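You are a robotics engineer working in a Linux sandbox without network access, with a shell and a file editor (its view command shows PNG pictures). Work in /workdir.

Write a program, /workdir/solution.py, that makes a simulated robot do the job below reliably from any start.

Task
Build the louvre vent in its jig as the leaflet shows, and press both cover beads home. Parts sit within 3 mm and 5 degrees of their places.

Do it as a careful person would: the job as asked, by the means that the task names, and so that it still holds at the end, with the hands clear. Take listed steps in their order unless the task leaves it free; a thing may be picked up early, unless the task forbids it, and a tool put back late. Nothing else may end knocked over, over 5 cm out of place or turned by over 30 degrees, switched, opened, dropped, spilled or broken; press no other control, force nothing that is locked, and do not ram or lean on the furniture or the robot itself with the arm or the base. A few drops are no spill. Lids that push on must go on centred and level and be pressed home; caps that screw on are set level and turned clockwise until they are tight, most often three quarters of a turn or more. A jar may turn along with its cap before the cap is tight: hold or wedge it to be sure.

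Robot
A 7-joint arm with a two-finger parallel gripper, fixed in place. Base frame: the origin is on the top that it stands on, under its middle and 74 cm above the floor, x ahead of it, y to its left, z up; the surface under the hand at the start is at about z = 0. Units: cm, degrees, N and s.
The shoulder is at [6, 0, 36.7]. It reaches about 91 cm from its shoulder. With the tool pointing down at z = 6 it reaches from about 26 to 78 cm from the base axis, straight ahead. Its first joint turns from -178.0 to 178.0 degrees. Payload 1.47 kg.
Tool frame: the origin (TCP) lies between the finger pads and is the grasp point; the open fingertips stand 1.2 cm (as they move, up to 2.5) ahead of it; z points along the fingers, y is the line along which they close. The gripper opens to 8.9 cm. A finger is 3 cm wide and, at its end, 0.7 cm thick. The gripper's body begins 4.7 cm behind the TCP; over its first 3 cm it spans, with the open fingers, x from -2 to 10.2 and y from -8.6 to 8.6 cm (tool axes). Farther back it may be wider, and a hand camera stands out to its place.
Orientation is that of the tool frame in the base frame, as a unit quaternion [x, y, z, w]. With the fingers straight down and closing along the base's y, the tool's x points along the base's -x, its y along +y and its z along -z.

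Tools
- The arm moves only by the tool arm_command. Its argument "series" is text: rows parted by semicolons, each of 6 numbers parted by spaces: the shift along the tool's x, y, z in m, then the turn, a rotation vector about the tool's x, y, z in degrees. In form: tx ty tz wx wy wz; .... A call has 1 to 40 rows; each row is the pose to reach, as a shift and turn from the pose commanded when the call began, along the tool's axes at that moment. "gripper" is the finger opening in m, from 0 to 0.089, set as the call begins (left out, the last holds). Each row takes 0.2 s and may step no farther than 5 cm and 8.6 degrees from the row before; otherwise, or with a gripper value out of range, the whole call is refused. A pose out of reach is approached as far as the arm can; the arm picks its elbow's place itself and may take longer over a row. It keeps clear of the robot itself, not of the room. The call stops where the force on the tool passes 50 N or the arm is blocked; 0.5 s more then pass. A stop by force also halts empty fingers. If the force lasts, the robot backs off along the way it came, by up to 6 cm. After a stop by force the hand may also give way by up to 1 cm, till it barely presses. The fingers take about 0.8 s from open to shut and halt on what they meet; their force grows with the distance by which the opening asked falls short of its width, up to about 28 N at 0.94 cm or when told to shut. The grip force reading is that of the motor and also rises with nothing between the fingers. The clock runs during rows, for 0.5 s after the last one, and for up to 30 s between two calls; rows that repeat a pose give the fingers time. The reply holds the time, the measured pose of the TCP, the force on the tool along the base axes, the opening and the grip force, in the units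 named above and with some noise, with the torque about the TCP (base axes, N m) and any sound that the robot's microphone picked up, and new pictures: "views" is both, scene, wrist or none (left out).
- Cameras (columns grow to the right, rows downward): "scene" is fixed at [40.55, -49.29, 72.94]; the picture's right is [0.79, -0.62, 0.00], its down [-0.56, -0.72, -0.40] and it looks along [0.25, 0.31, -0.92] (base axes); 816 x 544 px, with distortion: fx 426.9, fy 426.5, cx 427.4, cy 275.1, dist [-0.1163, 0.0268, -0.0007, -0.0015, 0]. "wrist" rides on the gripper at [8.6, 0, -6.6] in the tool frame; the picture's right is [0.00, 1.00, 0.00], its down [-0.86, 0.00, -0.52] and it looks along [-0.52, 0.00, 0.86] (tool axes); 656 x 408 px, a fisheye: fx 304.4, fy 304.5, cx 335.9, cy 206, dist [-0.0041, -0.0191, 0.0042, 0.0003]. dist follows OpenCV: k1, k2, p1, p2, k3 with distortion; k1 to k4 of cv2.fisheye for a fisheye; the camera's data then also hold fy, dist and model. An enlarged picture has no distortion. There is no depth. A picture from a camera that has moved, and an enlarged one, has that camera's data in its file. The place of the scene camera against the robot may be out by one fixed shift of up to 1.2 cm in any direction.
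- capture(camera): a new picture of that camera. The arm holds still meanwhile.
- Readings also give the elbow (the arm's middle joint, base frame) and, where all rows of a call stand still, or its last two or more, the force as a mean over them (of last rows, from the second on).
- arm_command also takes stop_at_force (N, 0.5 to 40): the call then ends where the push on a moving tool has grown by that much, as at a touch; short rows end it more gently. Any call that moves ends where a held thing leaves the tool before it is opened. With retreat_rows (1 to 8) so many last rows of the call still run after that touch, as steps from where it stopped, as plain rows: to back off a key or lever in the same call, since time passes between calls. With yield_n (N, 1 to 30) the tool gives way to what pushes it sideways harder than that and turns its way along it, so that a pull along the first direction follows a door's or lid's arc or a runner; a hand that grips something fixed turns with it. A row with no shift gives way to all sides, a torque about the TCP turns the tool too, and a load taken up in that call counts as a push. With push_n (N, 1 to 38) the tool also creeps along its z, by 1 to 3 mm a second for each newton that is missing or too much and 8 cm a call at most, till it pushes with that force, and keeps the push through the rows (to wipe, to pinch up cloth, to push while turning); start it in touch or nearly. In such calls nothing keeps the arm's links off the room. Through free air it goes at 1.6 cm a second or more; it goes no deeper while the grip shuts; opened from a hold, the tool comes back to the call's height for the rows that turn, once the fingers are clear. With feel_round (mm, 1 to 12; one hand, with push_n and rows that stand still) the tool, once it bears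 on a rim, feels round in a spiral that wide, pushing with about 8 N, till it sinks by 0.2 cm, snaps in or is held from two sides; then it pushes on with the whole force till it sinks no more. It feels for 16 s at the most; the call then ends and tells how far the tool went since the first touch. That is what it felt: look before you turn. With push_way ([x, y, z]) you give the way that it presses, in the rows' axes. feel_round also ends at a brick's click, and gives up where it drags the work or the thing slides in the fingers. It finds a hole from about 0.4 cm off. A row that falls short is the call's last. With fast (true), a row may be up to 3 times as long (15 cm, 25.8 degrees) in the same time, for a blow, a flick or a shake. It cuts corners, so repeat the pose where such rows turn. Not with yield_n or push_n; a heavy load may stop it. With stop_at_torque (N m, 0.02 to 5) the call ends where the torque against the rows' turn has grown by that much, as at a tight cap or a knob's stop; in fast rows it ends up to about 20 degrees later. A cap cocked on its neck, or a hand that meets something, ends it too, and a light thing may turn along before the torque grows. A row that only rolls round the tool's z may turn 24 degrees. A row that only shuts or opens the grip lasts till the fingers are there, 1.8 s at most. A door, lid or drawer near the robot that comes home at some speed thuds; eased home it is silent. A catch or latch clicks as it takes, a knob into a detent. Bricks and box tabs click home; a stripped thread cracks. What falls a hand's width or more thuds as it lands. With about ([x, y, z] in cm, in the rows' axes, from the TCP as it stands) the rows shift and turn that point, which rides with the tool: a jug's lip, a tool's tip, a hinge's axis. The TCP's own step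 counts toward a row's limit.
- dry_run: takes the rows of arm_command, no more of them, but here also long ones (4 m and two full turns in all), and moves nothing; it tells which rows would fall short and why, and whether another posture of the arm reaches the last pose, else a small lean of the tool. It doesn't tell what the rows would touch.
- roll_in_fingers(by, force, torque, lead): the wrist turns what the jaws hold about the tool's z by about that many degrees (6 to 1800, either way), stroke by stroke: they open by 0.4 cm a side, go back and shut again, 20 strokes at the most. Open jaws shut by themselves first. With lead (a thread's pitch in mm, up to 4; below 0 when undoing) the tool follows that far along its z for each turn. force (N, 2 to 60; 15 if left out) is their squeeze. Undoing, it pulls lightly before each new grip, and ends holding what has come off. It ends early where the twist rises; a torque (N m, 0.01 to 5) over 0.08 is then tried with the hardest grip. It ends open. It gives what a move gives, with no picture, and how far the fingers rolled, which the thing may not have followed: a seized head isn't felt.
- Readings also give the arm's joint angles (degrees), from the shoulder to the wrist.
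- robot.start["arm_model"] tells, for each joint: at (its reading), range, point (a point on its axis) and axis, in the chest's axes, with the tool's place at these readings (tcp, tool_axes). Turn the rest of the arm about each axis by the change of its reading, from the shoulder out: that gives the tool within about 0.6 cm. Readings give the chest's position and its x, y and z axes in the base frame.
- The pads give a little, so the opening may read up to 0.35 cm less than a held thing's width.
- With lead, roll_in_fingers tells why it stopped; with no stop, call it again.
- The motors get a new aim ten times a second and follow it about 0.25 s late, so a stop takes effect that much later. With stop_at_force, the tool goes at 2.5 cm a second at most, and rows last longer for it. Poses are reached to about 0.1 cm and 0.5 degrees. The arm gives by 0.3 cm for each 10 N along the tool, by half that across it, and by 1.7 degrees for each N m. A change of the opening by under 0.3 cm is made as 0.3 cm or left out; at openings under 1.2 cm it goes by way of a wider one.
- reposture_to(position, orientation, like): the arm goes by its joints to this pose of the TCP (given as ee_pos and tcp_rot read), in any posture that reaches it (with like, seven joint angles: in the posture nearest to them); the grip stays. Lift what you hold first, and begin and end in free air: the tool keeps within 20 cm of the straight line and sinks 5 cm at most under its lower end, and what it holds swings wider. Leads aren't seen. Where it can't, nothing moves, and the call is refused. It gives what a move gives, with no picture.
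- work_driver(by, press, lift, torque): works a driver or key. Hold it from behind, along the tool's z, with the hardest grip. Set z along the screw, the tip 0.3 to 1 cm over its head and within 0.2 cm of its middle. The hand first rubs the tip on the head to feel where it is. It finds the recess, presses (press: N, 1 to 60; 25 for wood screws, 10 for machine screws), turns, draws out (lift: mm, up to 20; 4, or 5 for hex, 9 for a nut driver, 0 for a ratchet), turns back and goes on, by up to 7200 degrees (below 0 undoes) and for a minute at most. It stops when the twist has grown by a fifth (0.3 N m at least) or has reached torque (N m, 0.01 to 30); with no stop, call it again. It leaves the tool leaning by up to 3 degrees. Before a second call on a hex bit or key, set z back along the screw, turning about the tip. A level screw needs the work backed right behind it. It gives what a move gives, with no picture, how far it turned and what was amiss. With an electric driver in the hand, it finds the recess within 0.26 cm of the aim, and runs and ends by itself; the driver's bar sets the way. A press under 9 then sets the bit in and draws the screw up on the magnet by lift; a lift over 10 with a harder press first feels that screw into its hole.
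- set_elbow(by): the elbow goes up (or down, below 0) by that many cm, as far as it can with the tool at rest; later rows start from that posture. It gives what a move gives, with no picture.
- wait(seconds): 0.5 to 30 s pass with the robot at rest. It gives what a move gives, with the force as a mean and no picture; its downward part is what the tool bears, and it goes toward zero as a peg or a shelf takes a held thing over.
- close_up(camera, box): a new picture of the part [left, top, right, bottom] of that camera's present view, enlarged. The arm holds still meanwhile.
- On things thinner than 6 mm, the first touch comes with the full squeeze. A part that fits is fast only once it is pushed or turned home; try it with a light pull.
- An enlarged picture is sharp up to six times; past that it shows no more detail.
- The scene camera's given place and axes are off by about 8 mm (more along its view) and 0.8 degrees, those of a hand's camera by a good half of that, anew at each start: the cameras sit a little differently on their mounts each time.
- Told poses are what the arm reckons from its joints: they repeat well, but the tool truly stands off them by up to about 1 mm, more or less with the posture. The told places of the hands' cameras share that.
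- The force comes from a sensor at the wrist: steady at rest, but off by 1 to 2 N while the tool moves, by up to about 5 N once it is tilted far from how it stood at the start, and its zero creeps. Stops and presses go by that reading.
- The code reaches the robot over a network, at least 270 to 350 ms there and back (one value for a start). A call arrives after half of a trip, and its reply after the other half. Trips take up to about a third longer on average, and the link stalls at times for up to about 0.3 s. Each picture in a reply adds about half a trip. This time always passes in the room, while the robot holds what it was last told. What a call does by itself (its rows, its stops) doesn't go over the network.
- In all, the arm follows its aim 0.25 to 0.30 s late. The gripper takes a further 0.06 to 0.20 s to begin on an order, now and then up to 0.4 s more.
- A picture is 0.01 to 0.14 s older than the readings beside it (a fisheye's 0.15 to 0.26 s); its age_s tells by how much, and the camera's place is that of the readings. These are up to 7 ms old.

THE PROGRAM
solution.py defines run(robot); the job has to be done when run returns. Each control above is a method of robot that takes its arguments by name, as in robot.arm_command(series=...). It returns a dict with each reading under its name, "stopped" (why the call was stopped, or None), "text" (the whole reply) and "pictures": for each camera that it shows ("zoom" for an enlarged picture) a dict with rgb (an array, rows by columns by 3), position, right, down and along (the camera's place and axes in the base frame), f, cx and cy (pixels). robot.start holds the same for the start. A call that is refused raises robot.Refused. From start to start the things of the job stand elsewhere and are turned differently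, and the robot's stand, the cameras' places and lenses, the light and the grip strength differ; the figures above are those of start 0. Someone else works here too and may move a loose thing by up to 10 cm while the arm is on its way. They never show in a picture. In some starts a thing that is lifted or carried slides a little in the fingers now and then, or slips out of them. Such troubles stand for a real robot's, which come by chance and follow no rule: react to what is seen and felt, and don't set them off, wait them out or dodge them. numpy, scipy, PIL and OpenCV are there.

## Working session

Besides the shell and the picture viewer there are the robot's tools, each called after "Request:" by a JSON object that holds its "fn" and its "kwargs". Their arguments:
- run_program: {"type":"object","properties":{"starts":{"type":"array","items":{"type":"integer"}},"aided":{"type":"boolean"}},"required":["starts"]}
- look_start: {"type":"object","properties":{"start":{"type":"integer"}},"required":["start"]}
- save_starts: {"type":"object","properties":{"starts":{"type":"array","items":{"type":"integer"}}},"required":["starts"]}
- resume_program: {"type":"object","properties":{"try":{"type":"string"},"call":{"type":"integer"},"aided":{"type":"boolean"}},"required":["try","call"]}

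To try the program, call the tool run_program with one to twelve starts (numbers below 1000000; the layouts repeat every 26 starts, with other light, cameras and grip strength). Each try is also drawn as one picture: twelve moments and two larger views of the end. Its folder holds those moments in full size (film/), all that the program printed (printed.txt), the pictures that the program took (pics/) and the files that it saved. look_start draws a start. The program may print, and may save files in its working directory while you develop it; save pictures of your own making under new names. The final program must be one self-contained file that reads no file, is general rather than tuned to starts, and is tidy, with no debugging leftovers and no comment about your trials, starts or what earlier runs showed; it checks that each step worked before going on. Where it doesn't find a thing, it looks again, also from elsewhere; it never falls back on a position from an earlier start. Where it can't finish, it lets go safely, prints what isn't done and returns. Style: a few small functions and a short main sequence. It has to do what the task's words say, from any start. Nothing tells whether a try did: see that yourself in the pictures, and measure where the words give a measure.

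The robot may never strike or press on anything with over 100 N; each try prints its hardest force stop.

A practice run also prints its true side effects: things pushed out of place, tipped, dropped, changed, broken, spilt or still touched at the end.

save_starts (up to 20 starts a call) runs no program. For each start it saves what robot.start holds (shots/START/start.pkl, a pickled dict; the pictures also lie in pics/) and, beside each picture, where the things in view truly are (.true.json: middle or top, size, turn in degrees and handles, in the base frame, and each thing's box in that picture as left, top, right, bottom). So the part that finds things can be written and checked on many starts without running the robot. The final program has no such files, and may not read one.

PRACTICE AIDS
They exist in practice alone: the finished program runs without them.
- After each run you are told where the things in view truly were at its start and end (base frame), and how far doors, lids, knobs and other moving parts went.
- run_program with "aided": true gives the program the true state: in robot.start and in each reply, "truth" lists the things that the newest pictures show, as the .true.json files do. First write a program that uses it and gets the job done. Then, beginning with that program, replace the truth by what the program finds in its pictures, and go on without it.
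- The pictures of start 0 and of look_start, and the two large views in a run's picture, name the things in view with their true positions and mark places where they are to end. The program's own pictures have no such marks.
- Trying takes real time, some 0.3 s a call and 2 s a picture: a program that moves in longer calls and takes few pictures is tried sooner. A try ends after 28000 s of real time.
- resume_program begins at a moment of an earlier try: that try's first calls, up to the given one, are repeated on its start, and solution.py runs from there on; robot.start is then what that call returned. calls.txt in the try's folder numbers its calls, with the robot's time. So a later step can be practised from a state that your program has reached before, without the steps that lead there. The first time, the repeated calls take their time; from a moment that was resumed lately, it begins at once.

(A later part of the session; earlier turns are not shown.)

```bash
cd /workdir && cat src/50_plan.py src/60_work.py src/70_main.py
```

```text
# ---------------------------------------------------------------- where the parts belong

class Place:
    """A part's place in the vent, and the parts that hold it there.

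    `way` lists the part's offsets from the place on its way in: just above it, in the mouth,
    and on down. `aside` leads from the first of these to a spot where both are in sight.
    """

    def __init__(self, pose, mates, way, aside):
        self.pose, self.mates, self.way, self.aside = pose, mates, way, aside

    def entry(self):
        return [shift(*self.aside) @ self.pose @ self.way[0]] + [self.pose @ step for step in self.way]


def hand_of(side):
    return 1 if side.shape is SIDES[1] else -1


def spanning(sides, x, z):
    """The frame midway between the near and the far side, at (x, z) of theirs."""
    near, far = (apply(side.pose, [x, 0, z]) for side in sides)
    return shift(*(near + far) / 2) @ turn(z=heading(sides[0].pose))


def side_place(jig, side):
    """A side goes in with its left end first, and is led down along the jig's two walls."""
    hand, tilt = hand_of(side), shift(z=-4) @ turn(y=-2) @ shift(z=4)
    way = [shift(0.35, 0.3 * hand, 1.9) @ tilt, shift(0.35, 0.3 * hand, 1.05) @ tilt,
           shift(-0.05, 0.3 * hand, 1.05) @ tilt, shift(-0.05, 0.3 * hand, 0.6),
           shift(-0.02, -0.06 * hand, 0.6), shift(-0.02, -0.04 * hand, -0.03)]
    return Place(jig.pose @ shift(-0.04, -7.12 * hand, 4.8), [jig], way, 4.2 * hand * jig.pose[:3, 1])


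def end_place(sides, x):
    return Place(spanning(sides, x, 0) @ turn(z=90), sides, [shift(z=z) for z in (4.3, 3.2, 0)], 0.4 * UP)


def slat_place(sides, x):
    """Beside the right end there is no room for the fingers, so that slat is let go early."""
    pose = spanning(sides, x, -1.83) @ turn(y=LEAN) @ shift(z=2.1) @ turn(z=90)
    return Place(pose, sides, [shift(z=z) for z in (5, 3.9, 2.8 * (x == SEATS[0]))], 0.4 * UP)


def bead_place(side):
    way = [shift(z=z) for z in (1.05, 0.45, 0.05)]
    return Place(side.pose @ shift(z=1), [side], way, 4.5 * hand_of(side) * side.pose[:3, 1])


# ---------------------------------------------------------------- planning

# For each kind of part: how deep the fingers reach down it, the best place of the grip
# along it (toward the camera), and the places that may be used.
GRIPS = {"side": (1.9, 0, (-6, -3, 0, 3, 6)), "end": (1.9, 1, (-3.5, -1, 1, 3.5)),
         "slat": (1.1, 1, (-4.5, -3, -1, 1, 3, 4.5)), "bead": (0.8, PEG, (-7.5, -PEG, 0, PEG, 7.5))}
CARRY_HEIGHT = 11.5


def upper_face(part):
    """Which of the long faces is up; a bead that leans on its pegs counts as lying on its edge."""
    return max((0, 1, -1, 2), key=lambda k: (part.pose @ face(part.shape, k)[0])[2, 2] + 0.25 * (k % 2))


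def withdrawn(tool, distance):
    """The tool's pose drawn back upward in the plane of its fingers."""
    return shift(*distance * unit(UP - tool[2, 1] * tool[:3, 1])) @ tool


class Hold:
    """A way to hold a part: the tool's pose in its frame, before (`reach`) and after (`grasp`) shutting."""

    def __init__(self, shape, quarters, flip, along, pitch, lean, spin):
        depth, best, _ = GRIPS[shape.name]
        frame, self.width, height = face(shape, quarters)
        depth = min(depth + 0.3 * (quarters % 2), height - 0.22)
        depth -= (1.5 if height < 1.5 else 0.5) * abs(np.sin(np.radians(pitch)))
        tip = frame @ turn(z=flip) @ shift(along, 0, -depth)
        tool = DOWN @ turn(y=pitch) @ shift(z=-fingertip(self.width))
        pivot = 3.4 - depth if shape is SLAT else 0  # a slat tilts in its slot till it lies flat on the pads
        self.reach = spin @ tip @ shift(z=-pivot) @ turn(x=lean) @ shift(z=pivot) @ tool
        self.grasp = tip @ turn(x=0 if shape is SLAT else lean / 2) @ tool
        self.slack = (depth + pivot) * abs(np.sin(np.radians(lean)))
        self.penalty = abs(along - best) / 4 + (pitch / 25) ** 2 + abs(lean) / 8


def holds(part, pitches, leans, spins):
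    up = upper_face(part)
    places = [along for along in GRIPS[part.name][2] if not (up % 2 and abs(along) == PEG)]
    return [Hold(part.shape, up, *choice) for choice in product((0, 180), places, pitches, leans, spins)]


def raised(pose, part):
    """The part's pose lifted to the carrying height."""
    return shift(z=max(0, CARRY_HEIGHT - part.corners(pose)[:, 2].min())) @ pose


def exits(part, boxes):
    """Ways for a part from where it lies to the carrying height: straight up, or out sideways first."""
    low = shift(z=2.1) @ part.pose
    ways = [[low, raised(low, part)]]
    for distance, angle in product((3, 6, 9, 13), range(0, 360, 45)):
        out = shift(*apply(turn(z=heading(low) + angle), [distance, 0, 0])) @ low
        ways.append([low, out, raised(out, part)])
    points = skin(part.shape.boxes, 1.0)
    for way in ways:
        if clearance(np.array([apply(p, points) for p in path(way, 1.0)]), boxes) > 0.3:
            yield [part.pose] + way


class Plan:
    """How to take a part, and the way on which it is put down again.

    `entries` are the ways to choose from, each a list of the part's poses, with a penalty.
    """

    def __init__(self, arm, scene, part, choices, entries):
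        self.arm, self.part, self.boxes = arm, part, scene.boxes(part)
        self.exits = list(islice(exits(part, self.boxes), 4))
        postures, costs = arm.kinematics.postures([part.pose @ hold.reach for hold in choices])
        costs = costs[:, 0] + [hold.penalty for hold in choices]
        if len(entries) == 1:
            costs += arm.kinematics.postures([entries[0][0][-1] @ hold.grasp for hold in choices])[1][:, 0]
        for k in np.argsort(costs)[:np.isfinite(costs).sum()]:
            self.hold = choices[k]
            if self.can_pick(postures[k]) and self.can_place(entries):
                return
        raise NoWay(f"there is no way to take the {part.name} from where it lies")

    def can_pick(self, postures):
        tool = self.part.pose @ self.hold.reach
        for gap in (0.7, 0.35):
            self.opening = self.hold.width + 2 * (gap + self.hold.slack)
            self.pick_posture = self.passable([tool, withdrawn(tool, 8)], postures, self.opening, 0.2)
            for way in self.exits if self.pick_posture is not None else []:
                self.exit = [pose @ self.hold.reach for pose in way]
                if self.passable(self.exit, [self.pick_posture], self.hold.width, 0.2) is not None:
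                    return True
        return False

    def can_place(self, entries):
        grasp, opening = self.hold.grasp, self.hold.width + 0.7
        entries = [(entry, penalty) for entry, penalty in entries if self.free([entry[-1] @ grasp], opening, 0)]
        if entries:
            postures, costs = self.arm.kinematics.postures([entry[-1] @ grasp for entry, _ in entries])
            costs = costs[:, 0] + [penalty for _, penalty in entries]
            for k in np.argsort(costs)[:np.isfinite(costs).sum()]:
                self.entry = [raised(entries[k][0][0], self.part), *entries[k][0]]
                way = [pose @ grasp for pose in self.entry[::-1]]
                self.place_posture = self.passable([withdrawn(way[0], 8), *way], postures[k], opening, 0)
                if self.place_posture is not None:
                    return True
        return False

    def free(self, poses, opening, margin):
        points = hand_skin(round(opening, 1))
        return all(clearance(apply(pose, points), self.boxes) >= margin for pose in poses)

    def passable(self, way, postures, opening, margin):
        """The arm's posture at the end of a way of the tool, or None if it cannot go that way."""
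        if self.free(path(way), opening, margin):
            for posture in postures:
                followed = self.arm.kinematics.follow(posture, path(way))
                if followed is not None and self.arm.limb_room(followed, self.boxes) > 0.5:
                    return followed[-1]


def plan_to_place(arm, scene, part, place):
    """A plan that takes an upright part straight to its place."""
    if upper_face(part):
        raise NoWay(f"the {part.name} has rolled over")
    leans, spins = (0, -7, 7, -13, 13) if part.shape is SLAT else (0,), EITHER_WAY[:1 if part.name == "side" else 2]
    return Plan(arm, scene, part, holds(part, range(-45, 46, 15), leans, spins), [(place.entry(), 0)])


def perches(scene, part):
    """Where a part may be put down for a new grip: frames at its foot, with x along it.

    A bead needs room for its pegs: it goes on the vent's two ends, on its two sides or on the rests.
    """
    x, y, _ = part.shape.size / 2
    if part.shape is BEAD:
        frames = [shift(-0.3, across, 4.8) for across in (-2.5, 0, 2.5)]
        frames += [shift(at, across, 4.8) @ turn(z=90) for at in (-8.8, *SEATS - 0.3) for across in (-4, 4)]
        frames += [shift(at, 5, 1.1) @ turn(z=90) for at in (-38.5, -36.5, -34.5)]
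        frames, patch = [scene.jig @ frame for frame in frames], skin([box(-x, x, -2, 2, 0.2, 10)], 1)
    else:
        patch = skin([box(-x - 1, x + 1, -y - 3.5, y + 3.5, 0.2, 14)], 1)
        frames = [shift(*SHOULDER) @ turn(z=bearing) @ shift(reach) @ turn(z=yaw)
                  for bearing, reach, yaw in product(range(-100, 101, 10), (30, 38, 46, 54), (0, 90))]
        frames = [frame for frame in frames if scene.chart.bare(apply(frame, patch))]
    boxes = scene.boxes(part)
    return [frame @ spin for frame in frames for spin in EITHER_WAY
            if norm(frame[:2, 3] - SHOULDER) < 60 and clearance(apply(frame, patch), boxes) > 0]


def plan_to_perch(arm, scene, part):
    """A plan that puts a part down within easy reach, a quarter turn nearer to upright.

    It may be let go leaning on an edge, so little that it settles on the face beside it.
    """
    up, entries = upper_face(part), []
    for quarters in (1, -1) if up == 2 else (0,):
        frame, width, depth = face(part.shape, quarters)
        tipping = np.degrees(np.arctan2(width, depth))
        for perch, share in product(perches(scene, part), (-0.75, -0.55, 0.55, 0.75) if up else (0,)):
            edge = np.copysign(width / 2, share)
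            pose = perch @ shift(y=-edge) @ turn(x=share * tipping) @ shift(0, edge, depth) @ inv(frame)
            entries.append(([shift(z=1.5) @ pose, pose], abs(share) * 3 + norm(perch - scene.jig) / 40))
    return Plan(arm, scene, part, holds(part, (-30, -15, 0, 15, 30), range(-24, 25, 8), EITHER_WAY[:1]), entries)


# ---------------------------------------------------------------- handling the parts

IN_HAND = np.array([0.15, 0.03, 0.08, 0.1, 0.6, 0.1])
IN_PLACE = np.array([0.12, 0.12, 0.12, 0.2, 0.2, 0.2])
DITHER = [(0, 0), (0, 0), (0, 0.06), (0, -0.06), (0.06, 0), (-0.06, 0)]


class Fitter:
    """Takes parts and puts them in their places."""

    def __init__(self, arm, scene):
        self.arm, self.scene = arm, scene
        self.plan = self.held = None

    def build_in(self, part, find_place):
        """Brings a part to its place. After a mishap it looks for the part and begins anew."""
        for attempt in range(8):
            try:
                if part.state == "loose":
                    self.scene.locate(part)
                place, snaps = find_place(), self.arm.snaps
                try:
                    self.pick(plan_to_place(self.arm, self.scene, part, place))
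                except NoWay:
                    self.pick(plan_to_perch(self.arm, self.scene, part))
                    self.put_down()
                    continue
                self.insert(place)
                self.settle(part, place)
                if part.shape is BEAD:
                    self.press_home(part, snaps)
                return
            except Trouble as trouble:
                print(f"Mishap with a {part.name}: {trouble}.")
                if part.state == "built in":
                    raise
                part.state = "loose"
                self.let_go()
        raise Trouble(f"a {part.name} could not be put in its place")

    def pick(self, plan):
        arm, scene, part, hold = self.arm, self.scene, plan.part, plan.hold
        arm.grip(plan.opening)
        arm.travel(withdrawn(part.pose @ hold.reach, 8), plan.pick_posture, scene.boxes())
        pose, share = fit([scene.look(part.corners())], part.shape, part.pose, NEARLY, scene.boxes(part))
        if share < 0.55:
            raise Trouble("it is not where it was")
        goal, part.pose = pose @ hold.reach, pose
        if arm.touch([withdrawn(goal, 4), goal], spacing=0.5) > 0.3:
            raise Trouble("the fingers met something on their way down")
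        arm.grip(0)
        if not -0.45 < arm.opening - hold.width < 0.15 + hold.slack:
            arm.grip(plan.opening)
            raise Trouble("the fingers did not close on it")
        self.plan, self.held = plan, inv(hold.grasp)
        arm.load = moved(self.held, part.shape.boxes)
        plan.exit = [shift(*(goal - plan.exit[0])[:3, 3]) @ pose for pose in plan.exit]
        arm.move(*plan.exit[1:])

    def holding(self):
        return self.plan is not None and self.arm.opening > self.plan.hold.width - 0.45

    def check_grip(self):
        self.arm.rest()
        if not self.holding():
            raise Trouble("it has slipped out of the fingers")

    def carry(self):
        """Takes the held part to the beginning of its way down."""
        arm, plan = self.arm, self.plan
        self.check_grip()
        arm.travel(plan.entry[0] @ plan.hold.grasp, plan.place_posture, self.scene.boxes(plan.part))
        self.check_grip()

    def release(self):
        arm, plan = self.arm, self.plan
        plan.part.pose, arm.load, self.plan = arm.tcp @ self.held, [], None
        arm.grip(plan.hold.width + 0.7 + plan.hold.slack)
        arm.move(withdrawn(arm.aim, 8))

    def put_down(self):
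        """Sets the held part on the perch of its plan."""
        arm = self.arm
        self.carry()
        above, down = (pose @ inv(self.held) for pose in self.plan.entry[1:])
        arm.touch([above], spacing=0.5)
        arm.touch([shift(z=-0.6) @ down], 3, 0.12)
        self.release()

    def let_go(self):
        """Puts back what the hand holds and raises the hand."""
        arm, plan = self.arm, self.plan
        arm.rest()
        if self.holding():
            arm.move(shift(z=max(0, plan.exit[-1][2, 3] - arm.aim[2, 3])) @ arm.aim)
            arm.travel(plan.exit[-1], plan.pick_posture, self.scene.boxes(plan.part))
            arm.touch(plan.exit[-2::-1])
            self.release()
        elif plan is not None:
            pose = arm.tcp @ self.held
            plan.part.pose = dropped(plan.part.shape, shift(*pose[:3, 3]) @ turn(z=heading(pose)), [BENCH])
            arm.load, self.plan = [], None
        arm.line([withdrawn(arm.aim, max(1, 16 - arm.aim[2, 3]))])

    def seat_seen(self, views, part, place, boxes):
        """The place as the views show it, from the parts that make it."""
        others = [b for other in self.scene.parts if other not in (part, *place.mates) for b in other.boxes()]
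        return fit(views, joined(place.mates, place.pose), place.pose, IN_PLACE, others + boxes)

    def sight(self, place):
        """Looks at the held part and at its place from one spot; gives the place as seen."""
        arm, scene, part = self.arm, self.scene, self.plan.part
        self.check_grip()
        views = [scene.look()]
        if part.shape is END:
            views.append(scene.look(apply(arm.tcp @ self.held, rectangle(6.7, 2, 0))))
        pose, share = refit(views, part.shape, arm.tcp @ self.held, IN_HAND)
        seat, found = self.seat_seen(views, part, place, moved(pose, part.shape.boxes))
        if min(share, found) < 0.5:
            raise Trouble("the picture does not show it and its place clearly")
        self.held = inv(arm.tcp) @ pose
        return seat

    def insert(self, place):
        """Leads the held part into its place and lets it go; where it catches, it takes aim anew."""
        arm, part = self.arm, self.plan.part
        self.carry()
        for miss in DITHER:
            arm.move(place.entry()[0] @ inv(self.held))
            seat = self.sight(place) @ shift(*miss)
            hover, mouth, *down = (seat @ step @ inv(self.held) for step in place.way)
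            arm.move(withdrawn(hover, 0.3) @ turn(z=0.7), hover)
            if arm.touch([mouth], 5, 0.15) < 0.3:
                if arm.touch(down, 15, 0.2) < (0.7 if part.shape is BEAD else 0.3):
                    self.check_grip()
                    return self.release()
            self.check_grip()
            arm.move(hover)
        raise Trouble("it does not go in")

    def deviation(self, part, place):
        """How far a part that has been let go stands off its place, or None if it is not to be seen there."""
        self.arm.rest()
        views = [self.scene.look(part.corners(place.pose))]
        seat = self.seat_seen(views, part, place, moved(place.pose, part.shape.boxes))[0]
        fits = [fit(views, part.shape, seat @ shift(z=z), IN_PLACE, self.scene.boxes(part))
                for z in np.arange(0, place.way[-1][2, 3] + 0.7, 0.45)]
        pose, share = max(fits, key=lambda found: found[1])
        return difference(seat, pose) if share > 0.5 else None

    def settle(self, part, place):
        """Checks that a part is down in its place, and pushes it on if it has stopped short."""
        for attempt in range(4):
            off = self.deviation(part, place)
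            if off is None or abs(off[:2]).max() > 0.3:
                raise Trouble("it has not stayed in its place")
            part.pose = place.pose
            if part.shape is BEAD or off[2] < 0.15:
                part.state = "built in"
                return
            self.push_on(part, place, off[2], 8 + 6 * attempt)
        raise Trouble("it does not go all the way down")

    def fingertips_over(self, spot, height):
        """Brings the shut fingertips above a spot, a frame with z up; gives the tool's pose there."""
        arm, goals, penalties = self.arm, [], []
        for flip, pitch in product((0, 180), range(-45, 46, 15)):
            tip = spot @ turn(z=flip) @ shift(z=1.5 * abs(np.sin(np.radians(pitch))))
            goals.append(tip @ DOWN @ turn(y=pitch) @ shift(z=-fingertip(0)))
            penalties.append((pitch / 20) ** 2)
        arm.grip(0)
        for k, posture in arm.ranked([shift(z=height) @ goal for goal in goals], penalties):
            if arm.room(posture[None], self.scene.boxes()) > 1 and arm.kinematics.follow(posture, [goals[k]]) is not None:
                arm.travel(shift(z=height) @ goals[k], posture, self.scene.boxes())
                return goals[k]
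        raise Trouble("the fingertips cannot get there")

    def push_on(self, part, place, proud, force):
        """Pushes a part that stands proud along its way in, with the fingertips on its top."""
        arm, axis = self.arm, place.pose[:3, 2]
        top = apply(place.pose, [0, 0, 0]) + 0.3 * abs(place.pose[2, 1]) * UP
        goal = self.fingertips_over(shift(*top) @ turn(z=heading(place.pose)), proud + 4)
        arm.move(shift(*(proud + 0.3) * axis + 0.3 * UP) @ goal)
        arm.touch([shift(*proud * axis) @ goal, shift(*-0.2 * axis) @ goal], force, 0.15)
        arm.move(shift(z=9) @ arm.aim)
        arm.grip(3)

    def press_home(self, bead, snaps):
        """Presses a bead over both its pegs, harder each round, until it has been heard to snap."""
        arm = self.arm
        for deeper in (0, 0.15, 0.3):
            for x in (PEG, -PEG):
                goal = self.fingertips_over(bead.pose @ shift(x), 3)
                arm.touch([shift(z=-0.3) @ goal], 5)
                arm.push(-UP, 38)
                if deeper:
                    arm.line([shift(z=-deeper) @ arm.aim], 0.05)
                arm.move(shift(z=3) @ goal)
            if arm.snaps > snaps:
                return
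        raise Trouble("a bead has not snapped home")


# ---------------------------------------------------------------- the job

def build(scene, fitter):
    """The leaflet's steps: the sides, the ends, the slats from right to left, the beads."""
    jig = Part(JIG, scene.jig)
    for side in scene.named("side"):
        fitter.build_in(side, lambda: side_place(jig, side))
    sides = sorted(scene.named("side"), key=hand_of, reverse=True)
    for end, x in zip(scene.named("end"), (SOCKET, -SOCKET)):
        fitter.build_in(end, lambda: end_place(sides, x))
    for slat, x in zip(scene.named("slat"), SEATS):
        fitter.build_in(slat, lambda: slat_place(sides, x))
    for bead, side in zip(scene.named("bead"), sides):
        fitter.build_in(bead, lambda: bead_place(side))


def run(robot):
    arm = Arm(robot)
    scene = Scene(robot, arm)
    fitter = Fitter(arm, scene)
    try:
        scene.survey()
        build(scene, fitter)
        print("The vent is built and both beads have snapped home.")
    except Trouble as trouble:
        left = [part.name for part in scene.parts if part.state != "built in"]
        print(f"The vent is not finished: {trouble}. Not built in: {', '.join(left) or 'no part'}.")
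    fitter.let_go()
```

```bash
cd /workdir && ls dev runs && cat dev/t_dbg.py dev/env.py dev/res.sh dev/ovf.py dev/b4.py dev/p1.py dev/mock.py
```

```text
dev:
S.npy
a.png
b.png
b1.py
b2.py
b3.py
b4.py
b5.py
c1.py
c2.py
c3.py
c4.py
c5.py
c6.py
c7.py
c8.py
crop.py
env.py
geo.py
kin.py
lib0.py
m0.png
m12.png
m18.png
m24.png
m6.png
mock.py
mont.py
mt.py
off1.npy
ov.py
ovf.py
p1.py
p2.py
p3.py
p4.py
res.sh
s1.py
s10.py
s11.py
s2.py
s3.py
s4.py
s5.py
s6.py
s7.py
s8.py
s9.py
sol_015.py
src_c3
t_a.py
t_db.py
t_dbg.py
t_look.py
t_survey.py
z1.py
z2.py
z3.py
z4.py

runs:
003_start20
004_start1
005_start1
006_start1
007_start13
008_start13
009_start0
009_start11
009_start14
009_start16
009_start2
009_start21
009_start23
009_start25
009_start3
009_start4
009_start8
009_start9
010_start13
010_start14
010_start16
010_start21
010_start23
010_start3
010_start8
011_start13
012_start13
013_start14
013_start16
013_start23
013_start3
013_start8
014_start24
015_start24
016_start24
017_start5
017_start6


# ---- dev only
import pickle, time, traceback, base64, zlib, sys
np.set_printoptions(precision=2, suppress=True, linewidth=170)
FITS,VIEWS,CHECK,LOG=[],[],[],[]
DBG={'on':False}
RESUME=None
def say(*a): LOG.append(' '.join(str(x) for x in a))
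_print=print
def print(*a): say('PRINT',*a);_print(*a)
_fit=fit
def fit(views,shape,guess,spread,boxes=(),camera_spread=()):
    pose,share=_fit(views,shape,guess,spread,boxes,camera_spread)
    if DBG['on']:
        say(f"  fit#{len(FITS)} {shape.name} v{[v.n for v in views]} {share:.2f} d={difference(guess,pose)}")
        FITS.append(dict(views=[v.n for v in views],shape=shape.name,samples=shape.samples.astype(np.float32) if shape.name=='group' else None,sboxes=shape.boxes,
                         hand=1 if shape is SIDES[1] else -1 if shape is SIDES[-1] else 0,guess=guess,spread=spread,boxes=list(boxes),pose=pose,share=share))
    return pose,share
_look=Scene.look
def look(self,*a,**k):
    v=_look(self,*a,**k);v.n=len(VIEWS);v.tcp=self.arm.tcp;v.opening=self.arm.opening;VIEWS.append(v);return v
Scene.look=look
def dump(**more):
    out=[]
    for v in VIEWS:
        d=dict(v.__dict__);d['image']=cv2.imencode('.png',np.clip(np.exp(d['image'])-11.5,0,255).astype(np.uint8))[1];out.append(d)
    pickle.dump(dict(views=out,fits=FITS,v8=True,**more),open('log.pkl','wb'));open('log.txt','w').write('\n'.join(LOG)+'\n')
class Counting:
    def __init__(s,robot): s.r,s.n,s.start,s.Refused=robot,0,robot.start,robot.Refused
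    def __getattr__(s,name):
        def call(**k):
            r=getattr(s.r,name)(**k);s.n+=1
            if r.get('stopped'): say('   STOP',s.n,name,r['stopped'],r.get('ft_force'))
            if 'heard:' in r.get('text',''): say('   HEARD',s.n,r['text'].partition('heard:')[2].strip()[:60])
            return r
        return call
_note=Arm.note
def note(self,reply):
    _note(self,reply);self.time=reply.get('time_s')
Arm.note=note
def trace(cls,name,info=None):
    f=getattr(cls,name)
    def g(self,*a,**k):
        r=f(self,*a,**k);arm=getattr(self,'arm',self)
        say(f' {name} c{arm.robot.n} t{arm.time}',info(self,a,r) if info else '');return r
    setattr(cls,name,g)
rollof=lambda p:round(np.degrees(np.arctan2(p[2,1],p[2,2])))
trace(Arm,'touch',lambda s,a,r:f'left {r:.2f} {difference(s.tcp,a[0][-1])} F{s.force}')
trace(Arm,'push',lambda s,a,r:f'z {s.tcp[2,3]:.2f} F{s.force}')
trace(Arm,'grip',lambda s,a,r:f'{a[0]:.2f} -> {s.opening}')
trace(Scene,'locate',lambda s,a,r:f'{a[0].name} {a[0].corners().mean(0)} yaw {heading(a[0].pose):.1f} roll {rollof(a[0].pose)} pitch {np.degrees(a[0].pose[2,0]):.1f}')
trace(Fitter,'pick',lambda s,a,r:f'grasp {difference(DOWN if a[0].hold.grasp[0,0]>0 else turn(z=180)@DOWN,a[0].hold.grasp)} to {a[0].entry[-1][:3,3]} roll {rollof(a[0].entry[-1])}')
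trace(Fitter,'sight',lambda s,a,r:f'slid {difference(inv(s.plan.hold.grasp),s.held)} seat {difference(a[0].pose,r)}')
trace(Fitter,'deviation',lambda s,a,r:r)
for _n in ('release','put_down','let_go','push_on','press_home'): trace(Fitter,_n)
SH={'s1':SIDES[1],'s-1':SIDES[-1],'sp':PLAIN_SIDE,'e':END,'b':BEAD,'l':SLAT}
def checkpoint(arm,sc,label):
    arm.rest()
    lens={k:(v if k!='rgb' else v.shape) for k,v in sc.lens.items()}
    st=dict(n=arm.robot.n,label=label,kin=dict(arm.kinematics.__dict__),aim=arm.aim,lens=lens,chart=dict(places=sc.chart.places[:1,:1],blue=np.round(sc.chart.blue*8).astype(np.uint8)),
            scene={k:v for k,v in sc.__dict__.items() if k not in('robot','arm','lens','parts','chart')},
            parts=[{**p.__dict__,'shape':[k for k,v in SH.items() if v is p.shape][0]} for p in sc.parts])
    CHECK.append((st['n'],label,pickle.dumps(st)));say(f'== {label} call {st["n"]} t={arm.time}')
_build_in=Fitter.build_in
def build_in(self,part,*a):
    DBG['on']=True
    if part.state!='built in': checkpoint(self.arm,self.scene,part.name);_build_in(self,part,*a)
Fitter.build_in=build_in
STATE={}
_ainit,_sinit=Arm.__init__,Scene.__init__
def ainit(arm,robot):
    if RESUME is None: return _ainit(arm,robot)
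    st=STATE['st']=pickle.loads(zlib.decompress(base64.b64decode(RESUME)));robot.n=st['n']
    arm.robot=robot;arm.kinematics=Kinematics.__new__(Kinematics);arm.kinematics.__dict__.update(st['kin'])
    arm.snaps=0;arm.note(robot.start);arm.aim,arm.load=st['aim'],[]
def sinit(sc,robot,arm):
    STATE['sc']=sc
    if RESUME is None: return _sinit(sc,robot,arm)
    st=STATE['st'];sc.__dict__.update(st['scene']);sc.robot,sc.arm=robot,arm;sc.lens={**st['lens'],'rgb':np.zeros(st['lens']['rgb'],np.uint8)}
    sc.chart=Chart.__new__(Chart);sc.chart.places,sc.chart.blue=st['chart']['places'],st['chart']['blue'].astype(np.float32)/8
    sc.parts=[];sc.survey=lambda:None
    for d in st['parts']:
        p=Part.__new__(Part);p.__dict__.update(d);p.shape=SH[d['shape']];sc.parts.append(p)
Arm.__init__,Scene.__init__=ainit,sinit
_run=run
def run(robot):
    try: _run(Counting(robot))
    except Exception: print(traceback.format_exc())
    sc=STATE['sc'];say('cam',difference(np.eye(4),sc.error),'t',sc.arm.time);dump(jig=sc.jig,check=CHECK)
import sys,pickle,glob,json,time
for _f in sorted(glob.glob('/workdir/src/*.py')): exec(compile(open(_f).read(),_f,'exec'))
sys.path.insert(0,'/workdir/dev')
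from mt import mont
np.set_printoptions(precision=2,suppress=True,linewidth=170)
def bgr(view): return np.clip(np.exp(view.image)-12,0,255).astype(np.uint8)[:,:,::-1].copy()
def draw(view,items,boxes=(),scale=1):
    im=cv2.resize(bgr(view),None,fx=scale,fy=scale,interpolation=cv2.INTER_CUBIC)
    for shape,pose in items:
        other=[b for s,p in items if p is not pose for b in moved(p,s.boxes)]
        pts,n,_=view.edges(shape,pose,list(boxes)+other)
        if not len(pts): continue
        px=view.project(apply(pose,pts));gap,cl=view.nearest_edges(px,n,1.5)
        for p,g,c in zip(px,gap,cl):
            q=(p+.5)*scale-.5
            cv2.circle(im,(int(q[0]*16),int(q[1]*16)),10,(0,255,0) if c>.15 and abs(g)<1.5 else (0,0,255),-1,cv2.LINE_AA,4)
    return im
def truth(start):
    T=[]
    for f in glob.glob(f'/workdir/shots/{start%26}/pics/*.true.json'):
        for t in json.load(open(f))['things']:
            if not any(u['centre']==t['centre'] for u in T): T.append(t)
    return T
def unplain(o,err):
    if isinstance(o,dict) and o.get('isview'):
        v=View.__new__(View);v.__dict__.update(o);v.image=v.image.astype(np.float32)
        if err is not None: v.error=err
        return v
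    if isinstance(o,dict): return {k:unplain(v,err) for k,v in o.items()}
    if isinstance(o,(list,tuple)): return [unplain(v,err) for v in o]
    return o
def load(run,share=True):
    return unplain(pickle.load(open(f'/workdir/runs/{run}/log.pkl','rb')),np.eye(4) if share else None)
def log(run):
    f=glob.glob(f'/workdir/runs/{run}*/log.pkl')[0];L=pickle.load(open(f,'rb'));V=[]
    for d in L['views']:
        v=View.__new__(View);v.__dict__.update(d)
        im=cv2.imdecode(d['image'],cv2.IMREAD_UNCHANGED).astype(np.float32);v.image=np.log(im+12) if L.get('v8') else im/65535*3.3+2.4;V.append(v)
    L['views']=V
    for f in L['fits']:
        if f['shape']=='group':
            s=Shape('group',None,JIG.size,[],f['sboxes']);s.samples=f['samples']
        else: s={'side':SIDES.get(f['hand'],PLAIN_SIDE),'end':END,'bead':BEAD,'slat':SLAT,'jig':JIG,'leaflet':LEAFLET}[f['shape']]
        f['S']=s;f['V']=[V[k] for k in f['views']]
    return L
def over(L,n,scale=1,last=None):
    v=L['views'][n];fs=[f for f in L['fits'] if n in f['views']]
    if last: fs=fs[-last:]
    im=cv2.resize(bgr(v),None,fx=scale,fy=scale,interpolation=cv2.INTER_CUBIC)
    for f in fs:
        pts,nn,_=v.edges(f['S'],f['pose'],f['boxes'])
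        if not len(pts): continue
        px=v.project(apply(f['pose'],pts));gap,cl=v.nearest_edges(px,nn,1.5)
        for p,g,c in zip(px,gap,cl):
            q=(p+.5)*scale-.5
            cv2.circle(im,(int(q[0]*16),int(q[1]*16)),12,(0,255,0) if c>.15 and abs(g)<1.5 else (0,0,255),-1,cv2.LINE_AA,4)
    cv2.putText(im,str(n),(5,20),0,.7,(0,255,255),2)
    return im
#!/bin/bash
# res.sh RUNPREFIX CALL tail...
cd /workdir; python3 - "$1" "$2" > /tmp/resume.py <<'P'
import sys,glob,pickle,base64,zlib
L=pickle.load(open(glob.glob(f'/workdir/runs/{sys.argv[1]}*/log.pkl')[0],'rb'))
c=[c for c in L['check'] if c[0]==int(sys.argv[2])][0]
print('RESUME=%r'%base64.b64encode(zlib.compress(c[2])))
P
shift 2; ./build.sh dev/t_dbg.py /tmp/resume.py "$@"
from env import *
# ovf.py RUN scale cols fit#[:x0,y0,x1,y1] ... : overlay single fits
L=log(sys.argv[1]);sc=float(sys.argv[2]);ims=[]
for a in sys.argv[4:]:
    k,_,crop=a.partition(':');k,_,vi=k.partition('/');f=L['fits'][int(k)];v=f['V'][int(vi or 0)]
    im=over(dict(views=L['views'],fits=[f]),v.n,sc)
    if crop:
        x0,y0,x1,y1=[int(int(c)*sc) for c in crop.split(',')];im=im[y0:y1,x0:x1].copy()
    cv2.putText(im,'#'+k,(5,45),0,.6,(0,255,255),2);ims.append(im)
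mont(ims,'/workdir/pics/m.png',int(sys.argv[3]))
from env import *
# re-run recognise on logged two-view looks
for run in sys.argv[1:]:
    L=log(run);V=L['views'];bench=bench_tint(V[:9]);seen=set()
    for k,f in enumerate(L['fits']):
        if len(f['views'])==2 and f['views'][1]==f['views'][0]+1 and f['shape'] in PLAIN and tuple(f['views']) not in seen and norm(f['V'][0].told-f['V'][1].told)>1:
            seen.add(tuple(f['views']));t0=time.time();part=Part(PLAIN[f['shape']],f['guess'])
            known=[]
            if f['shape']=='side':
                for m,h in f['boxes']:
                    if abs(h[0]-12.7)<.01: known.append(skin([(m,h+[0,.3,0])],30))
            fields=[likeness(v,bench,part.shape.tint,known) for v in f['V']]
            sh,p,s=recognise(f['V'],fields,part,f['boxes'])
            print(run,k,f['views'],f['shape'],f"{s:.2f} roll {np.degrees(np.arctan2(p[2,1],p[2,2])):.0f} yaw {heading(p):.1f}",apply(p,sh.corners).mean(0),f'{time.time()-t0:.1f}s',flush=True)
from mock import *
ROLL={4:90,8:90,11:90,16:46,17:46,13:180}
def desc(pl):
    G=pl.hold.reach;T=pl.part.pose@G;E=pl.entry[-1]@pl.hold.grasp
    s=f"{pl.part.name[:2]}:{pl.hold.penalty:.1f}"
    if pl.hold.penalty>1: s+=f"(p{np.degrees(np.arcsin(T[2,0])):.0f} l{np.degrees(np.arcsin(T[2,1])):.0f}>{np.degrees(np.arcsin(E[2,1])):.0f})"
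    return s+('x' if len(pl.exit)>3 else '')
for n in map(int,sys.argv[1:]):
    r,arm,sc=scene(n);sc.chart=type('C',(),{'bare':lambda s,p:True})();t0=time.time();J=Part(JIG,sc.jig);out=f'{n}:'
    P=lambda name:[p for p in sc.parts if p.name==name]
    for b,t in zip(P('bead'),[t for t in truth(n) if 'bead' in t['name']]):
        if t['tilt']>20:
            c=shift(*t['centre'][:2])@turn(z=t['yaw'])@turn(x=t['tilt'])@shift(z=.5);b.pose=shift(z=0-b.corners(c)[:,2].min())@c
            out+=f" [roll {t['tilt']} foot {t['foot_top_z']}]"
    def do(part,place):
        global out
        for k in range(3):
            try: pl=plan_to_place(arm,sc,part,place);out+=' '+desc(pl);break
            except NoWay:
                t1=time.time()
                try: pl=plan_to_perch(arm,sc,part)
                except NoWay: out+=f' {part.name}:FAIL';break
                e=pl.entry[-1];part.pose=e;k=upper_face(part) if abs(e[2,2])<.5 else 0
                roll=np.degrees(np.arctan2(e[2,1],e[2,2]))
                out+=f' PARK[{desc(pl)} at {difference(sc.jig,e)[:3].round(1)} roll {roll:.0f} {time.time()-t1:.0f}s]'
                F,w,d=face(part.shape,k);m=part.corners().mean(0)
                part.pose=shift(m[0],m[1],part.corners()[:,2].min()+d)@turn(z=heading(e))@inv(F)
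        part.pose=place.pose
    for s in P('side'): do(s,side_place(J,s))
    sides=sorted(P('side'),key=lambda s:s.shape is SIDES[-1])
    for e,x in zip(P('end'),(SOCKET,-SOCKET)): do(e,end_place(sides,x))
    for s,x in zip(P('slat'),SEATS): do(s,slat_place(sides,x))
    for b,s in zip(sorted(P('bead'),key=lambda b:b.pose[2,2]),sides): do(b,bead_place(s))
    print(out,f'{time.time()-t0:.0f}s',flush=True)
from env import *
class Mock:
    class Refused(Exception): pass
    def __init__(s,n):
        s.start=pickle.load(open(f'/workdir/shots/{n}/start.pkl','rb'));s.k=Kinematics(s.start)
        s.q=np.array(s.start['joint angles']);s.T=s.k.forward(s.q[None])[0][0];s.w=8.9;s.n=0
    def reply(s):
        s.n+=1
        return {'ee_pos':s.T[:3,3].tolist(),'tcp_rot':Rotation.from_matrix(s.T[:3,:3]).as_quat().tolist(),'joint angles':s.q.tolist(),'gripper_width':s.w,'ft_force':[0,0,0],'stopped':None,'text':''}
    def wait(s,seconds): return s.reply()
    def reposture_to(s,position,orientation,like):
        s.T=shift(*position);s.T[:3,:3]=Rotation.from_quat(orientation).as_matrix();s.q=np.array(like);return s.reply()
    def arm_command(s,series,gripper=None,**k):
        if gripper is not None: s.w=gripper*100
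        T0=s.T
        for row in series.split(';'):
            s.T=T0@offset(np.array(row.split(),float)*[100,100,100,1,1,1])
            q,c=s.k.solve(s.T[None],s.q[None],15)
            if not np.isfinite(c[0]): print('   MOCK: row unreachable',s.T[:3,3])
            s.q=q[0]
        return s.reply()
    def close_up(s,camera,box):
        p=dict(s.start['pictures']['wrist']);T0=shift(*s.start['ee_pos']);T0[:3,:3]=Rotation.from_quat(s.start['tcp_rot']).as_matrix()
        C=s.T@inv(T0)@camera_pose(p);p.update(position=C[:3,3],right=C[:3,0],down=C[:3,1],along=C[:3,2],rgb=p['rgb'][:8,:8])
        return {'pictures':{'zoom':p}}
def scene(n):
    r=Mock(n);arm=Arm(r);sc=Scene(r,arm);T=truth(n)
    sl=[t for t in T if 'slat' in t['name']];R=turn(z=sl[0]['yaw'])
    c=min(sl,key=lambda t:np.dot(t['centre'],R[:3,0]))['centre'];sc.jig=J=shift(c[0],c[1],0)@R@shift(-21.8,-5,0)
    lf=[t for t in T if 'leaf' in t['name']]
    L=shift(*lf[0]['centre'][:2])@turn(z=lf[0]['yaw']) if lf else J@shift(-3,23)
    sc.card=moved(L,LEAFLET.boxes,.3);sc.note_jig(J)
    hand=-1
    for name in ('side','end','bead'):
        for t in T:
            if name in t['name']:
                P=shift(*t['centre'][:2],t['foot_top_z'][1])@turn(z=t['yaw']+(90 if name=='end' else 0))
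                sc.parts.append(Part({'side':SIDES[hand],'end':END,'bead':BEAD}[name],P))
                if name=='side': hand=-hand
    sc.parts+=[Part(SLAT,J@s) for s in SLOTS]
    return r,arm,sc
```

```bash
cd /workdir && ls runs/017_start6 && cat runs/017_start6/printed.txt | head -50 && tail -n 120 runs/017_start6/log.txt | cut -c1-220
```

```text
calls.txt
film
film.png
log.pkl
log.txt
pics
printed.txt
solution.py
Mishap with a bead: the picture does not show it and its place clearly.
Mishap with a bead: the hand was stopped (stopped in row 8: the held thing left the tool; the commanded pose is now the measured one).
Mishap with a bead: there is no way to take the bead from where it lies.
Mishap with a bead: there is no way to take the bead from where it lies.
Mishap with a bead: a bead is not to be found.
Mishap with a bead: a bead is not to be found.
The vent is not finished: a bead could not be put in its place. Not built in: bead, bead.
  fit#141 bead v[84, 85] 0.37 d=[ 0.44 -1.42  0.03  3.02  0.47  4.01]
  fit#142 bead v[84, 85] 0.09 d=[ 1.21 -1.39  0.04  0.2  -0.18 -5.72]
  fit#143 bead v[84, 85] 0.18 d=[-1.42 -1.38 -0.03 -0.22 -0.45 -5.17]
  fit#144 bead v[84, 85] 0.20 d=[ 0.89 -1.35 -0.06  0.49 -0.84  0.41]
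  fit#145 bead v[84, 85] 0.17 d=[ 0.41  1.   -0.01  0.12 -0.01 -6.68]
  fit#146 bead v[84, 85] 0.05 d=[ 0.86 -1.2   0.   -0.06 -0.04 -4.53]
  fit#147 bead v[84, 85] 0.23 d=[ 0.54 -1.39 -0.01 -0.35  0.09 -3.4 ]
  fit#148 bead v[86, 87, 88, 89, 90, 91, 92, 93, 94] 0.97 d=[ 0.29 -0.38 -0.68 -1.42  0.13 -0.23]
  fit#149 bead v[86, 87, 88, 89, 90, 91, 92, 93, 94] 0.94 d=[ 0.55  0.11 -0.8  -0.68  0.04 -2.08]
  fit#150 bead v[95, 96] 0.95 d=[-0.   -0.07 -0.05  1.18 -0.13  0.19]
 locate c504 t961.4 bead [31.48 50.54  0.47] yaw 150.0 roll 180 pitch -0.0
PRINT Mishap with a bead: there is no way to take the bead from where it lies.
 let_go c506 t968.6 
  fit#151 bead v[97, 98] 0.96 d=[ 0.01 -0.02 -0.03  0.18 -0.04  0.01]
 locate c512 t977.6 bead [31.46 50.53  0.5 ] yaw 149.9 roll 180 pitch -0.0
 grip c513 t983.5 3.60 -> 3.6
  fit#152 bead v[99] 0.96 d=[-0.   -0.06  0.1  -0.02  0.29  0.03]
 touch c517 t992.8 left 0.05 [-0.01  0.02 -0.05  0.17  0.09 -0.18] F[-0.5 -0.1  0.6]
 grip c518 t994.7 0.00 -> 2.21
 pick c519 t997.2 grasp [   7.5    -0.      2.68 -180.      0.      0.  ] to [31.05 -6.03  5.84] roll -108
 touch c526 t1011.0 left 0.06 [ 0.03  0.04 -0.03 -0.06 -0.19 -0.23] F[ 0.8  2.5 -0.5]
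   STOP 527 arm_command stopped in row 16: the force on the tool changed by as much as was asked; the commanded pose now lies on the row's line, as far along as the tool got [0.9, 2.3, -0.3]
 touch c527 t1015.1 left 0.49 [ 0.02 -0.47  0.14 -0.06 -0.07 -0.  ] F[ 0.9  2.3 -0.3]
 grip c528 t1016.7 2.90 -> 2.88
 release c529 t1018.8 
 put_down c529 t1018.8 
  fit#153 bead v[100, 101] 0.47 d=[ 0.33  0.41  0.15  6.86  0.14 -0.17]
  fit#154 bead v[100, 101] 0.53 d=[ 0.83 -0.81 -0.08 -1.75  0.05  0.53]
  fit#155 bead v[100, 101] 0.31 d=[-0.38 -1.71  0.18  0.42 -1.08  4.29]
  fit#156 bead v[100, 101] 0.57 d=[ 0.03 -1.08 -0.03 -0.77  0.32  0.05]
  fit#157 bead v[100, 101] 0.25 d=[-1.3   0.65  0.08 -0.18  0.06 -0.77]
  fit#158 bead v[100, 101] 0.46 d=[-0.23  0.52  0.07 -2.    0.15 -0.24]
  fit#159 bead v[100, 101] 0.35 d=[-0.25 -0.27 -0.    0.04  0.01  1.94]
  fit#160 bead v[100, 101] 0.67 d=[-0.37 -0.5  -0.01 -0.46 -0.33  0.86]
  fit#161 bead v[100, 101] 0.60 d=[-0.52  1.21  0.01  1.47  0.38 -0.11]
  fit#162 bead v[100, 101] 0.35 d=[ 0.1  -1.54  0.2   0.98 -0.77  3.13]
  fit#163 bead v[102, 103, 104, 105, 106, 107, 108, 109, 110] 0.95 d=[ 0.01 -0.32 -0.81 -0.73 -0.04  0.91]
  fit#164 bead v[102, 103, 104, 105, 106, 107, 108, 109, 110] 0.83 d=[ 0.46 -0.97  0.1   0.03 -0.4  -0.36]
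  fit#165 bead v[111, 112] 0.96 d=[-0.02 -0.07  0.03  0.51  0.06  0.04]
 locate c571 t1086.0 bead [41.02 28.11  0.42] yaw 3.9 roll 180 pitch -0.0
PRINT Mishap with a bead: there is no way to take the bead from where it lies.
 let_go c573 t1091.8 
  fit#166 bead v[113, 114] 0.95 d=[-0.   -0.01 -0.12  0.02  0.03  0.  ]
 locate c579 t1099.9 bead [41.02 28.12  0.55] yaw 3.9 roll 180 pitch 0.0
 grip c580 t1104.6 2.90 -> 2.88
  fit#167 bead v[115] 0.90 d=[-0.02 -0.08  0.09 -0.02  0.32  0.06]
 touch c584 t1117.9 left 0.08 [ 0.05  0.06  0.01  0.1  -0.11  0.01] F[-0.8 -0.1  0.8]
 grip c585 t1119.7 0.00 -> 2.21
 pick c586 t1122.2 grasp [   7.5    -0.      2.68 -180.      0.      0.  ] to [31.05 -6.03  5.84] roll -108
   STOP 594 arm_command stopped in row 11: the force on the tool changed by as much as was asked; the commanded pose now lies on the row's line, as far along as the tool got [0.4, 2.2, 1.4]
 touch c594 t1140.7 left 1.15 [ 0.04 -1.09  0.38 -0.22  0.09 -0.03] F[0.4 2.2 1.4]
   STOP 595 arm_command stopped in row 2: the force on the tool changed by as much as was asked; the commanded pose now lies on the row's line, as far along as the tool got [0.7, 1.9, 0.8]
 touch c595 t1142.0 left 3.25 [ 0.03 -3.08  1.05 -0.22  0.09 -0.03] F[0.7 1.9 0.8]
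 grip c596 t1143.7 2.90 -> 2.88
 release c597 t1145.8 
 put_down c597 t1145.8 
  fit#168 bead v[116, 117] 0.42 d=[ 0.35  1.51 -0.01 -0.06 -0.07 -2.35]
  fit#169 bead v[116, 117] 0.57 d=[-0.82 -0.58  0.14 -2.49  0.46  2.59]
  fit#170 bead v[116, 117] 0.69 d=[-1.93  0.79  0.19 -1.69  0.39  2.46]
  fit#171 bead v[116, 117] 0.51 d=[-0.73 -0.65 -0.03 -1.94  0.89  2.77]
  fit#172 bead v[116, 117] 0.44 d=[ 0.31  1.12 -0.13 -0.47  0.57  1.57]
  fit#173 bead v[116, 117] 0.35 d=[-1.33 -0.11 -0.08  0.8   0.48 -3.18]
  fit#174 bead v[116, 117] 0.34 d=[-1.23 -1.36 -0.09  0.31  0.16 -0.13]
  fit#175 bead v[116, 117] 0.47 d=[-1.94  0.4   0.   -0.99 -0.24  6.17]
  fit#176 bead v[116, 117] 0.44 d=[-0.71  1.14  0.01 -0.17 -0.42 -2.55]
  fit#177 bead v[116, 117] 0.66 d=[-1.68  0.85  0.05  0.01 -0.14  2.39]
  fit#178 bead v[118, 119, 120, 121, 122, 123, 124, 125, 126] 0.21 d=[-0.15  1.29 -0.01  0.01  0.08 -1.44]
  fit#179 bead v[118, 119, 120, 121, 122, 123, 124, 125, 126] 0.83 d=[ 0.3  -1.    0.08  0.07 -0.41 -0.41]
  fit#180 bead v[127, 128] 0.09 d=[-2.   -0.63  0.   -0.14 -0.15  3.38]
  fit#181 bead v[127, 128] 0.05 d=[-1.17  1.41  0.01 -0.18 -0.18  5.  ]
  fit#182 bead v[127, 128] 0.12 d=[ 1.05 -1.42 -0.01  0.   -0.05 -4.14]
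  fit#183 bead v[127, 128] 0.08 d=[ 1.29  0.57  0.03 -0.04  0.09  5.99]
  fit#184 bead v[127, 128] 0.08 d=[-1.94 -1.22 -0.   -0.02  0.15  0.94]
  fit#185 bead v[127, 128] 0.13 d=[ 1.89 -1.39 -0.    0.07 -0.05 -5.99]
  fit#186 bead v[127, 128] 0.09 d=[-1.67  1.39  0.02  0.02  0.12  3.18]
  fit#187 bead v[129, 130, 131, 132, 133, 134, 135, 136, 137] 0.49 d=[ 0.   -1.39 -0.    0.01  0.05 -0.87]
  fit#188 bead v[129, 130, 131, 132, 133, 134, 135, 136, 137] 0.80 d=[ 0.72 -0.99  0.03 -0.05 -0.47 -0.43]
  fit#189 bead v[138, 139] 0.42 d=[-0.06 -1.22 -0.01  0.89  0.4   2.92]
  fit#190 bead v[138, 139] 0.36 d=[ 1.94  0.1  -0.08  3.75 -0.29 -3.17]
  fit#191 bead v[138, 139] 0.38 d=[ 0.01 -1.49 -0.03  1.19  0.54  2.86]
  fit#192 bead v[138, 139] 0.33 d=[ 1.95 -1.18  0.04  0.47  0.37  1.55]
  fit#193 bead v[138, 139] 0.28 d=[ 0.02  0.59  0.15 -0.76  0.7   2.52]
  fit#194 bead v[138, 139] 0.28 d=[ 1.99  1.39 -0.09  1.31 -0.4   5.14]
  fit#195 bead v[138, 139] 0.55 d=[-0.06 -1.56  0.02 -1.06 -0.29  2.84]
  fit#196 bead v[138, 139] 0.27 d=[ 1.99 -1.39  0.06 -1.43  0.22  0.05]
  fit#197 bead v[138, 139] 0.19 d=[ 0.   -0.39  0.1  -0.14  0.64 -5.21]
PRINT Mishap with a bead: a bead is not to be found.
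 let_go c683 t1295.0 
  fit#198 bead v[140, 141] 0.40 d=[-0.11 -1.33  0.03  1.49  0.41  2.94]
  fit#199 bead v[140, 141] 0.27 d=[ 2.03  0.07 -0.04 -0.05 -0.57 -1.18]
  fit#200 bead v[140, 141] 0.38 d=[ 0.02 -1.55  0.13  1.45  0.11  2.95]
  fit#201 bead v[140, 141] 0.36 d=[ 2.   -1.01 -0.04  0.31 -0.34 -1.67]
  fit#202 bead v[140, 141] 0.20 d=[0.03 0.2  0.05 0.46 0.32 4.85]
  fit#203 bead v[140, 141] 0.24 d=[ 1.97  1.38 -0.03 -0.05 -0.08  6.1 ]
  fit#204 bead v[140, 141] 0.57 d=[ 0.01  0.81  0.01 -0.33 -0.02  3.19]
  fit#205 bead v[140, 141] 0.24 d=[ 2.01 -1.38 -0.01 -0.69 -0.29 -0.21]
  fit#206 bead v[140, 141] 0.15 d=[-0.   -0.24  0.15  0.02  0.79 -5.44]
  fit#207 bead v[142, 143, 144, 145, 146, 147, 148, 149, 150] 0.21 d=[-0.23  1.23 -0.02  0.08 -0.01 -1.78]
  fit#208 bead v[142, 143, 144, 145, 146, 147, 148, 149, 150] 0.84 d=[ 0.22 -1.01  0.08  0.01 -0.47 -0.33]
  fit#209 bead v[151, 152] 0.10 d=[-1.61 -1.02  0.01  0.23 -0.07  3.46]
  fit#210 bead v[151, 152] 0.09 d=[-1.63 -1.22 -0.03 -0.05 -0.08  4.35]
  fit#211 bead v[151, 152] 0.08 d=[-1.37 -1.4   0.04  0.12 -0.    0.24]
  fit#212 bead v[151, 152] 0.11 d=[ 1.9  -1.36 -0.03 -0.2  -0.25 -6.  ]
  fit#213 bead v[151, 152] 0.08 d=[-1.08  1.41  0.01  0.01  0.04  2.56]
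  fit#214 bead v[153, 154, 155, 156, 157, 158, 159, 160, 161] 0.56 d=[ 0.02 -0.83 -0.01  0.09  0.07 -3.07]
  fit#215 bead v[153, 154, 155, 156, 157, 158, 159, 160, 161] 0.81 d=[ 0.61 -0.99  0.03 -0.03 -0.23 -0.38]
  fit#216 bead v[162, 163] 0.28 d=[ 0.   -1.47  0.05 -1.02  0.3   1.64]
  fit#217 bead v[162, 163] 0.34 d=[ 1.98 -0.33 -0.05  3.51  0.16 -1.24]
  fit#218 bead v[162, 163] 0.25 d=[ 0.03 -1.35  0.12 -0.53  0.2  -0.16]
  fit#219 bead v[162, 163] 0.31 d=[ 1.97 -1.46  0.   -0.02  0.15  3.09]
  fit#220 bead v[162, 163] 0.21 d=[-0.14 -1.07  0.03 -0.04  0.11 -1.45]
  fit#221 bead v[162, 163] 0.36 d=[ 2.01  1.41  0.01  1.42 -0.11  0.62]
  fit#222 bead v[162, 163] 0.42 d=[-0.    0.23  0.05  0.51 -0.21  5.3 ]
  fit#223 bead v[162, 163] 0.21 d=[ 1.97 -1.41 -0.02 -1.24 -0.09  1.57]
  fit#224 bead v[162, 163] 0.38 d=[-0.02 -0.84 -0.1   0.09 -0.4   0.08]
PRINT Mishap with a bead: a bead is not to be found.
 let_go c775 t1455.8 
PRINT The vent is not finished: a bead could not be put in its place. Not built in: bead, bead.
 let_go c777 t1458.4 
cam [-0.06 -0.18 -1.01 -0.01 -0.28  0.09] t 1458.4
```

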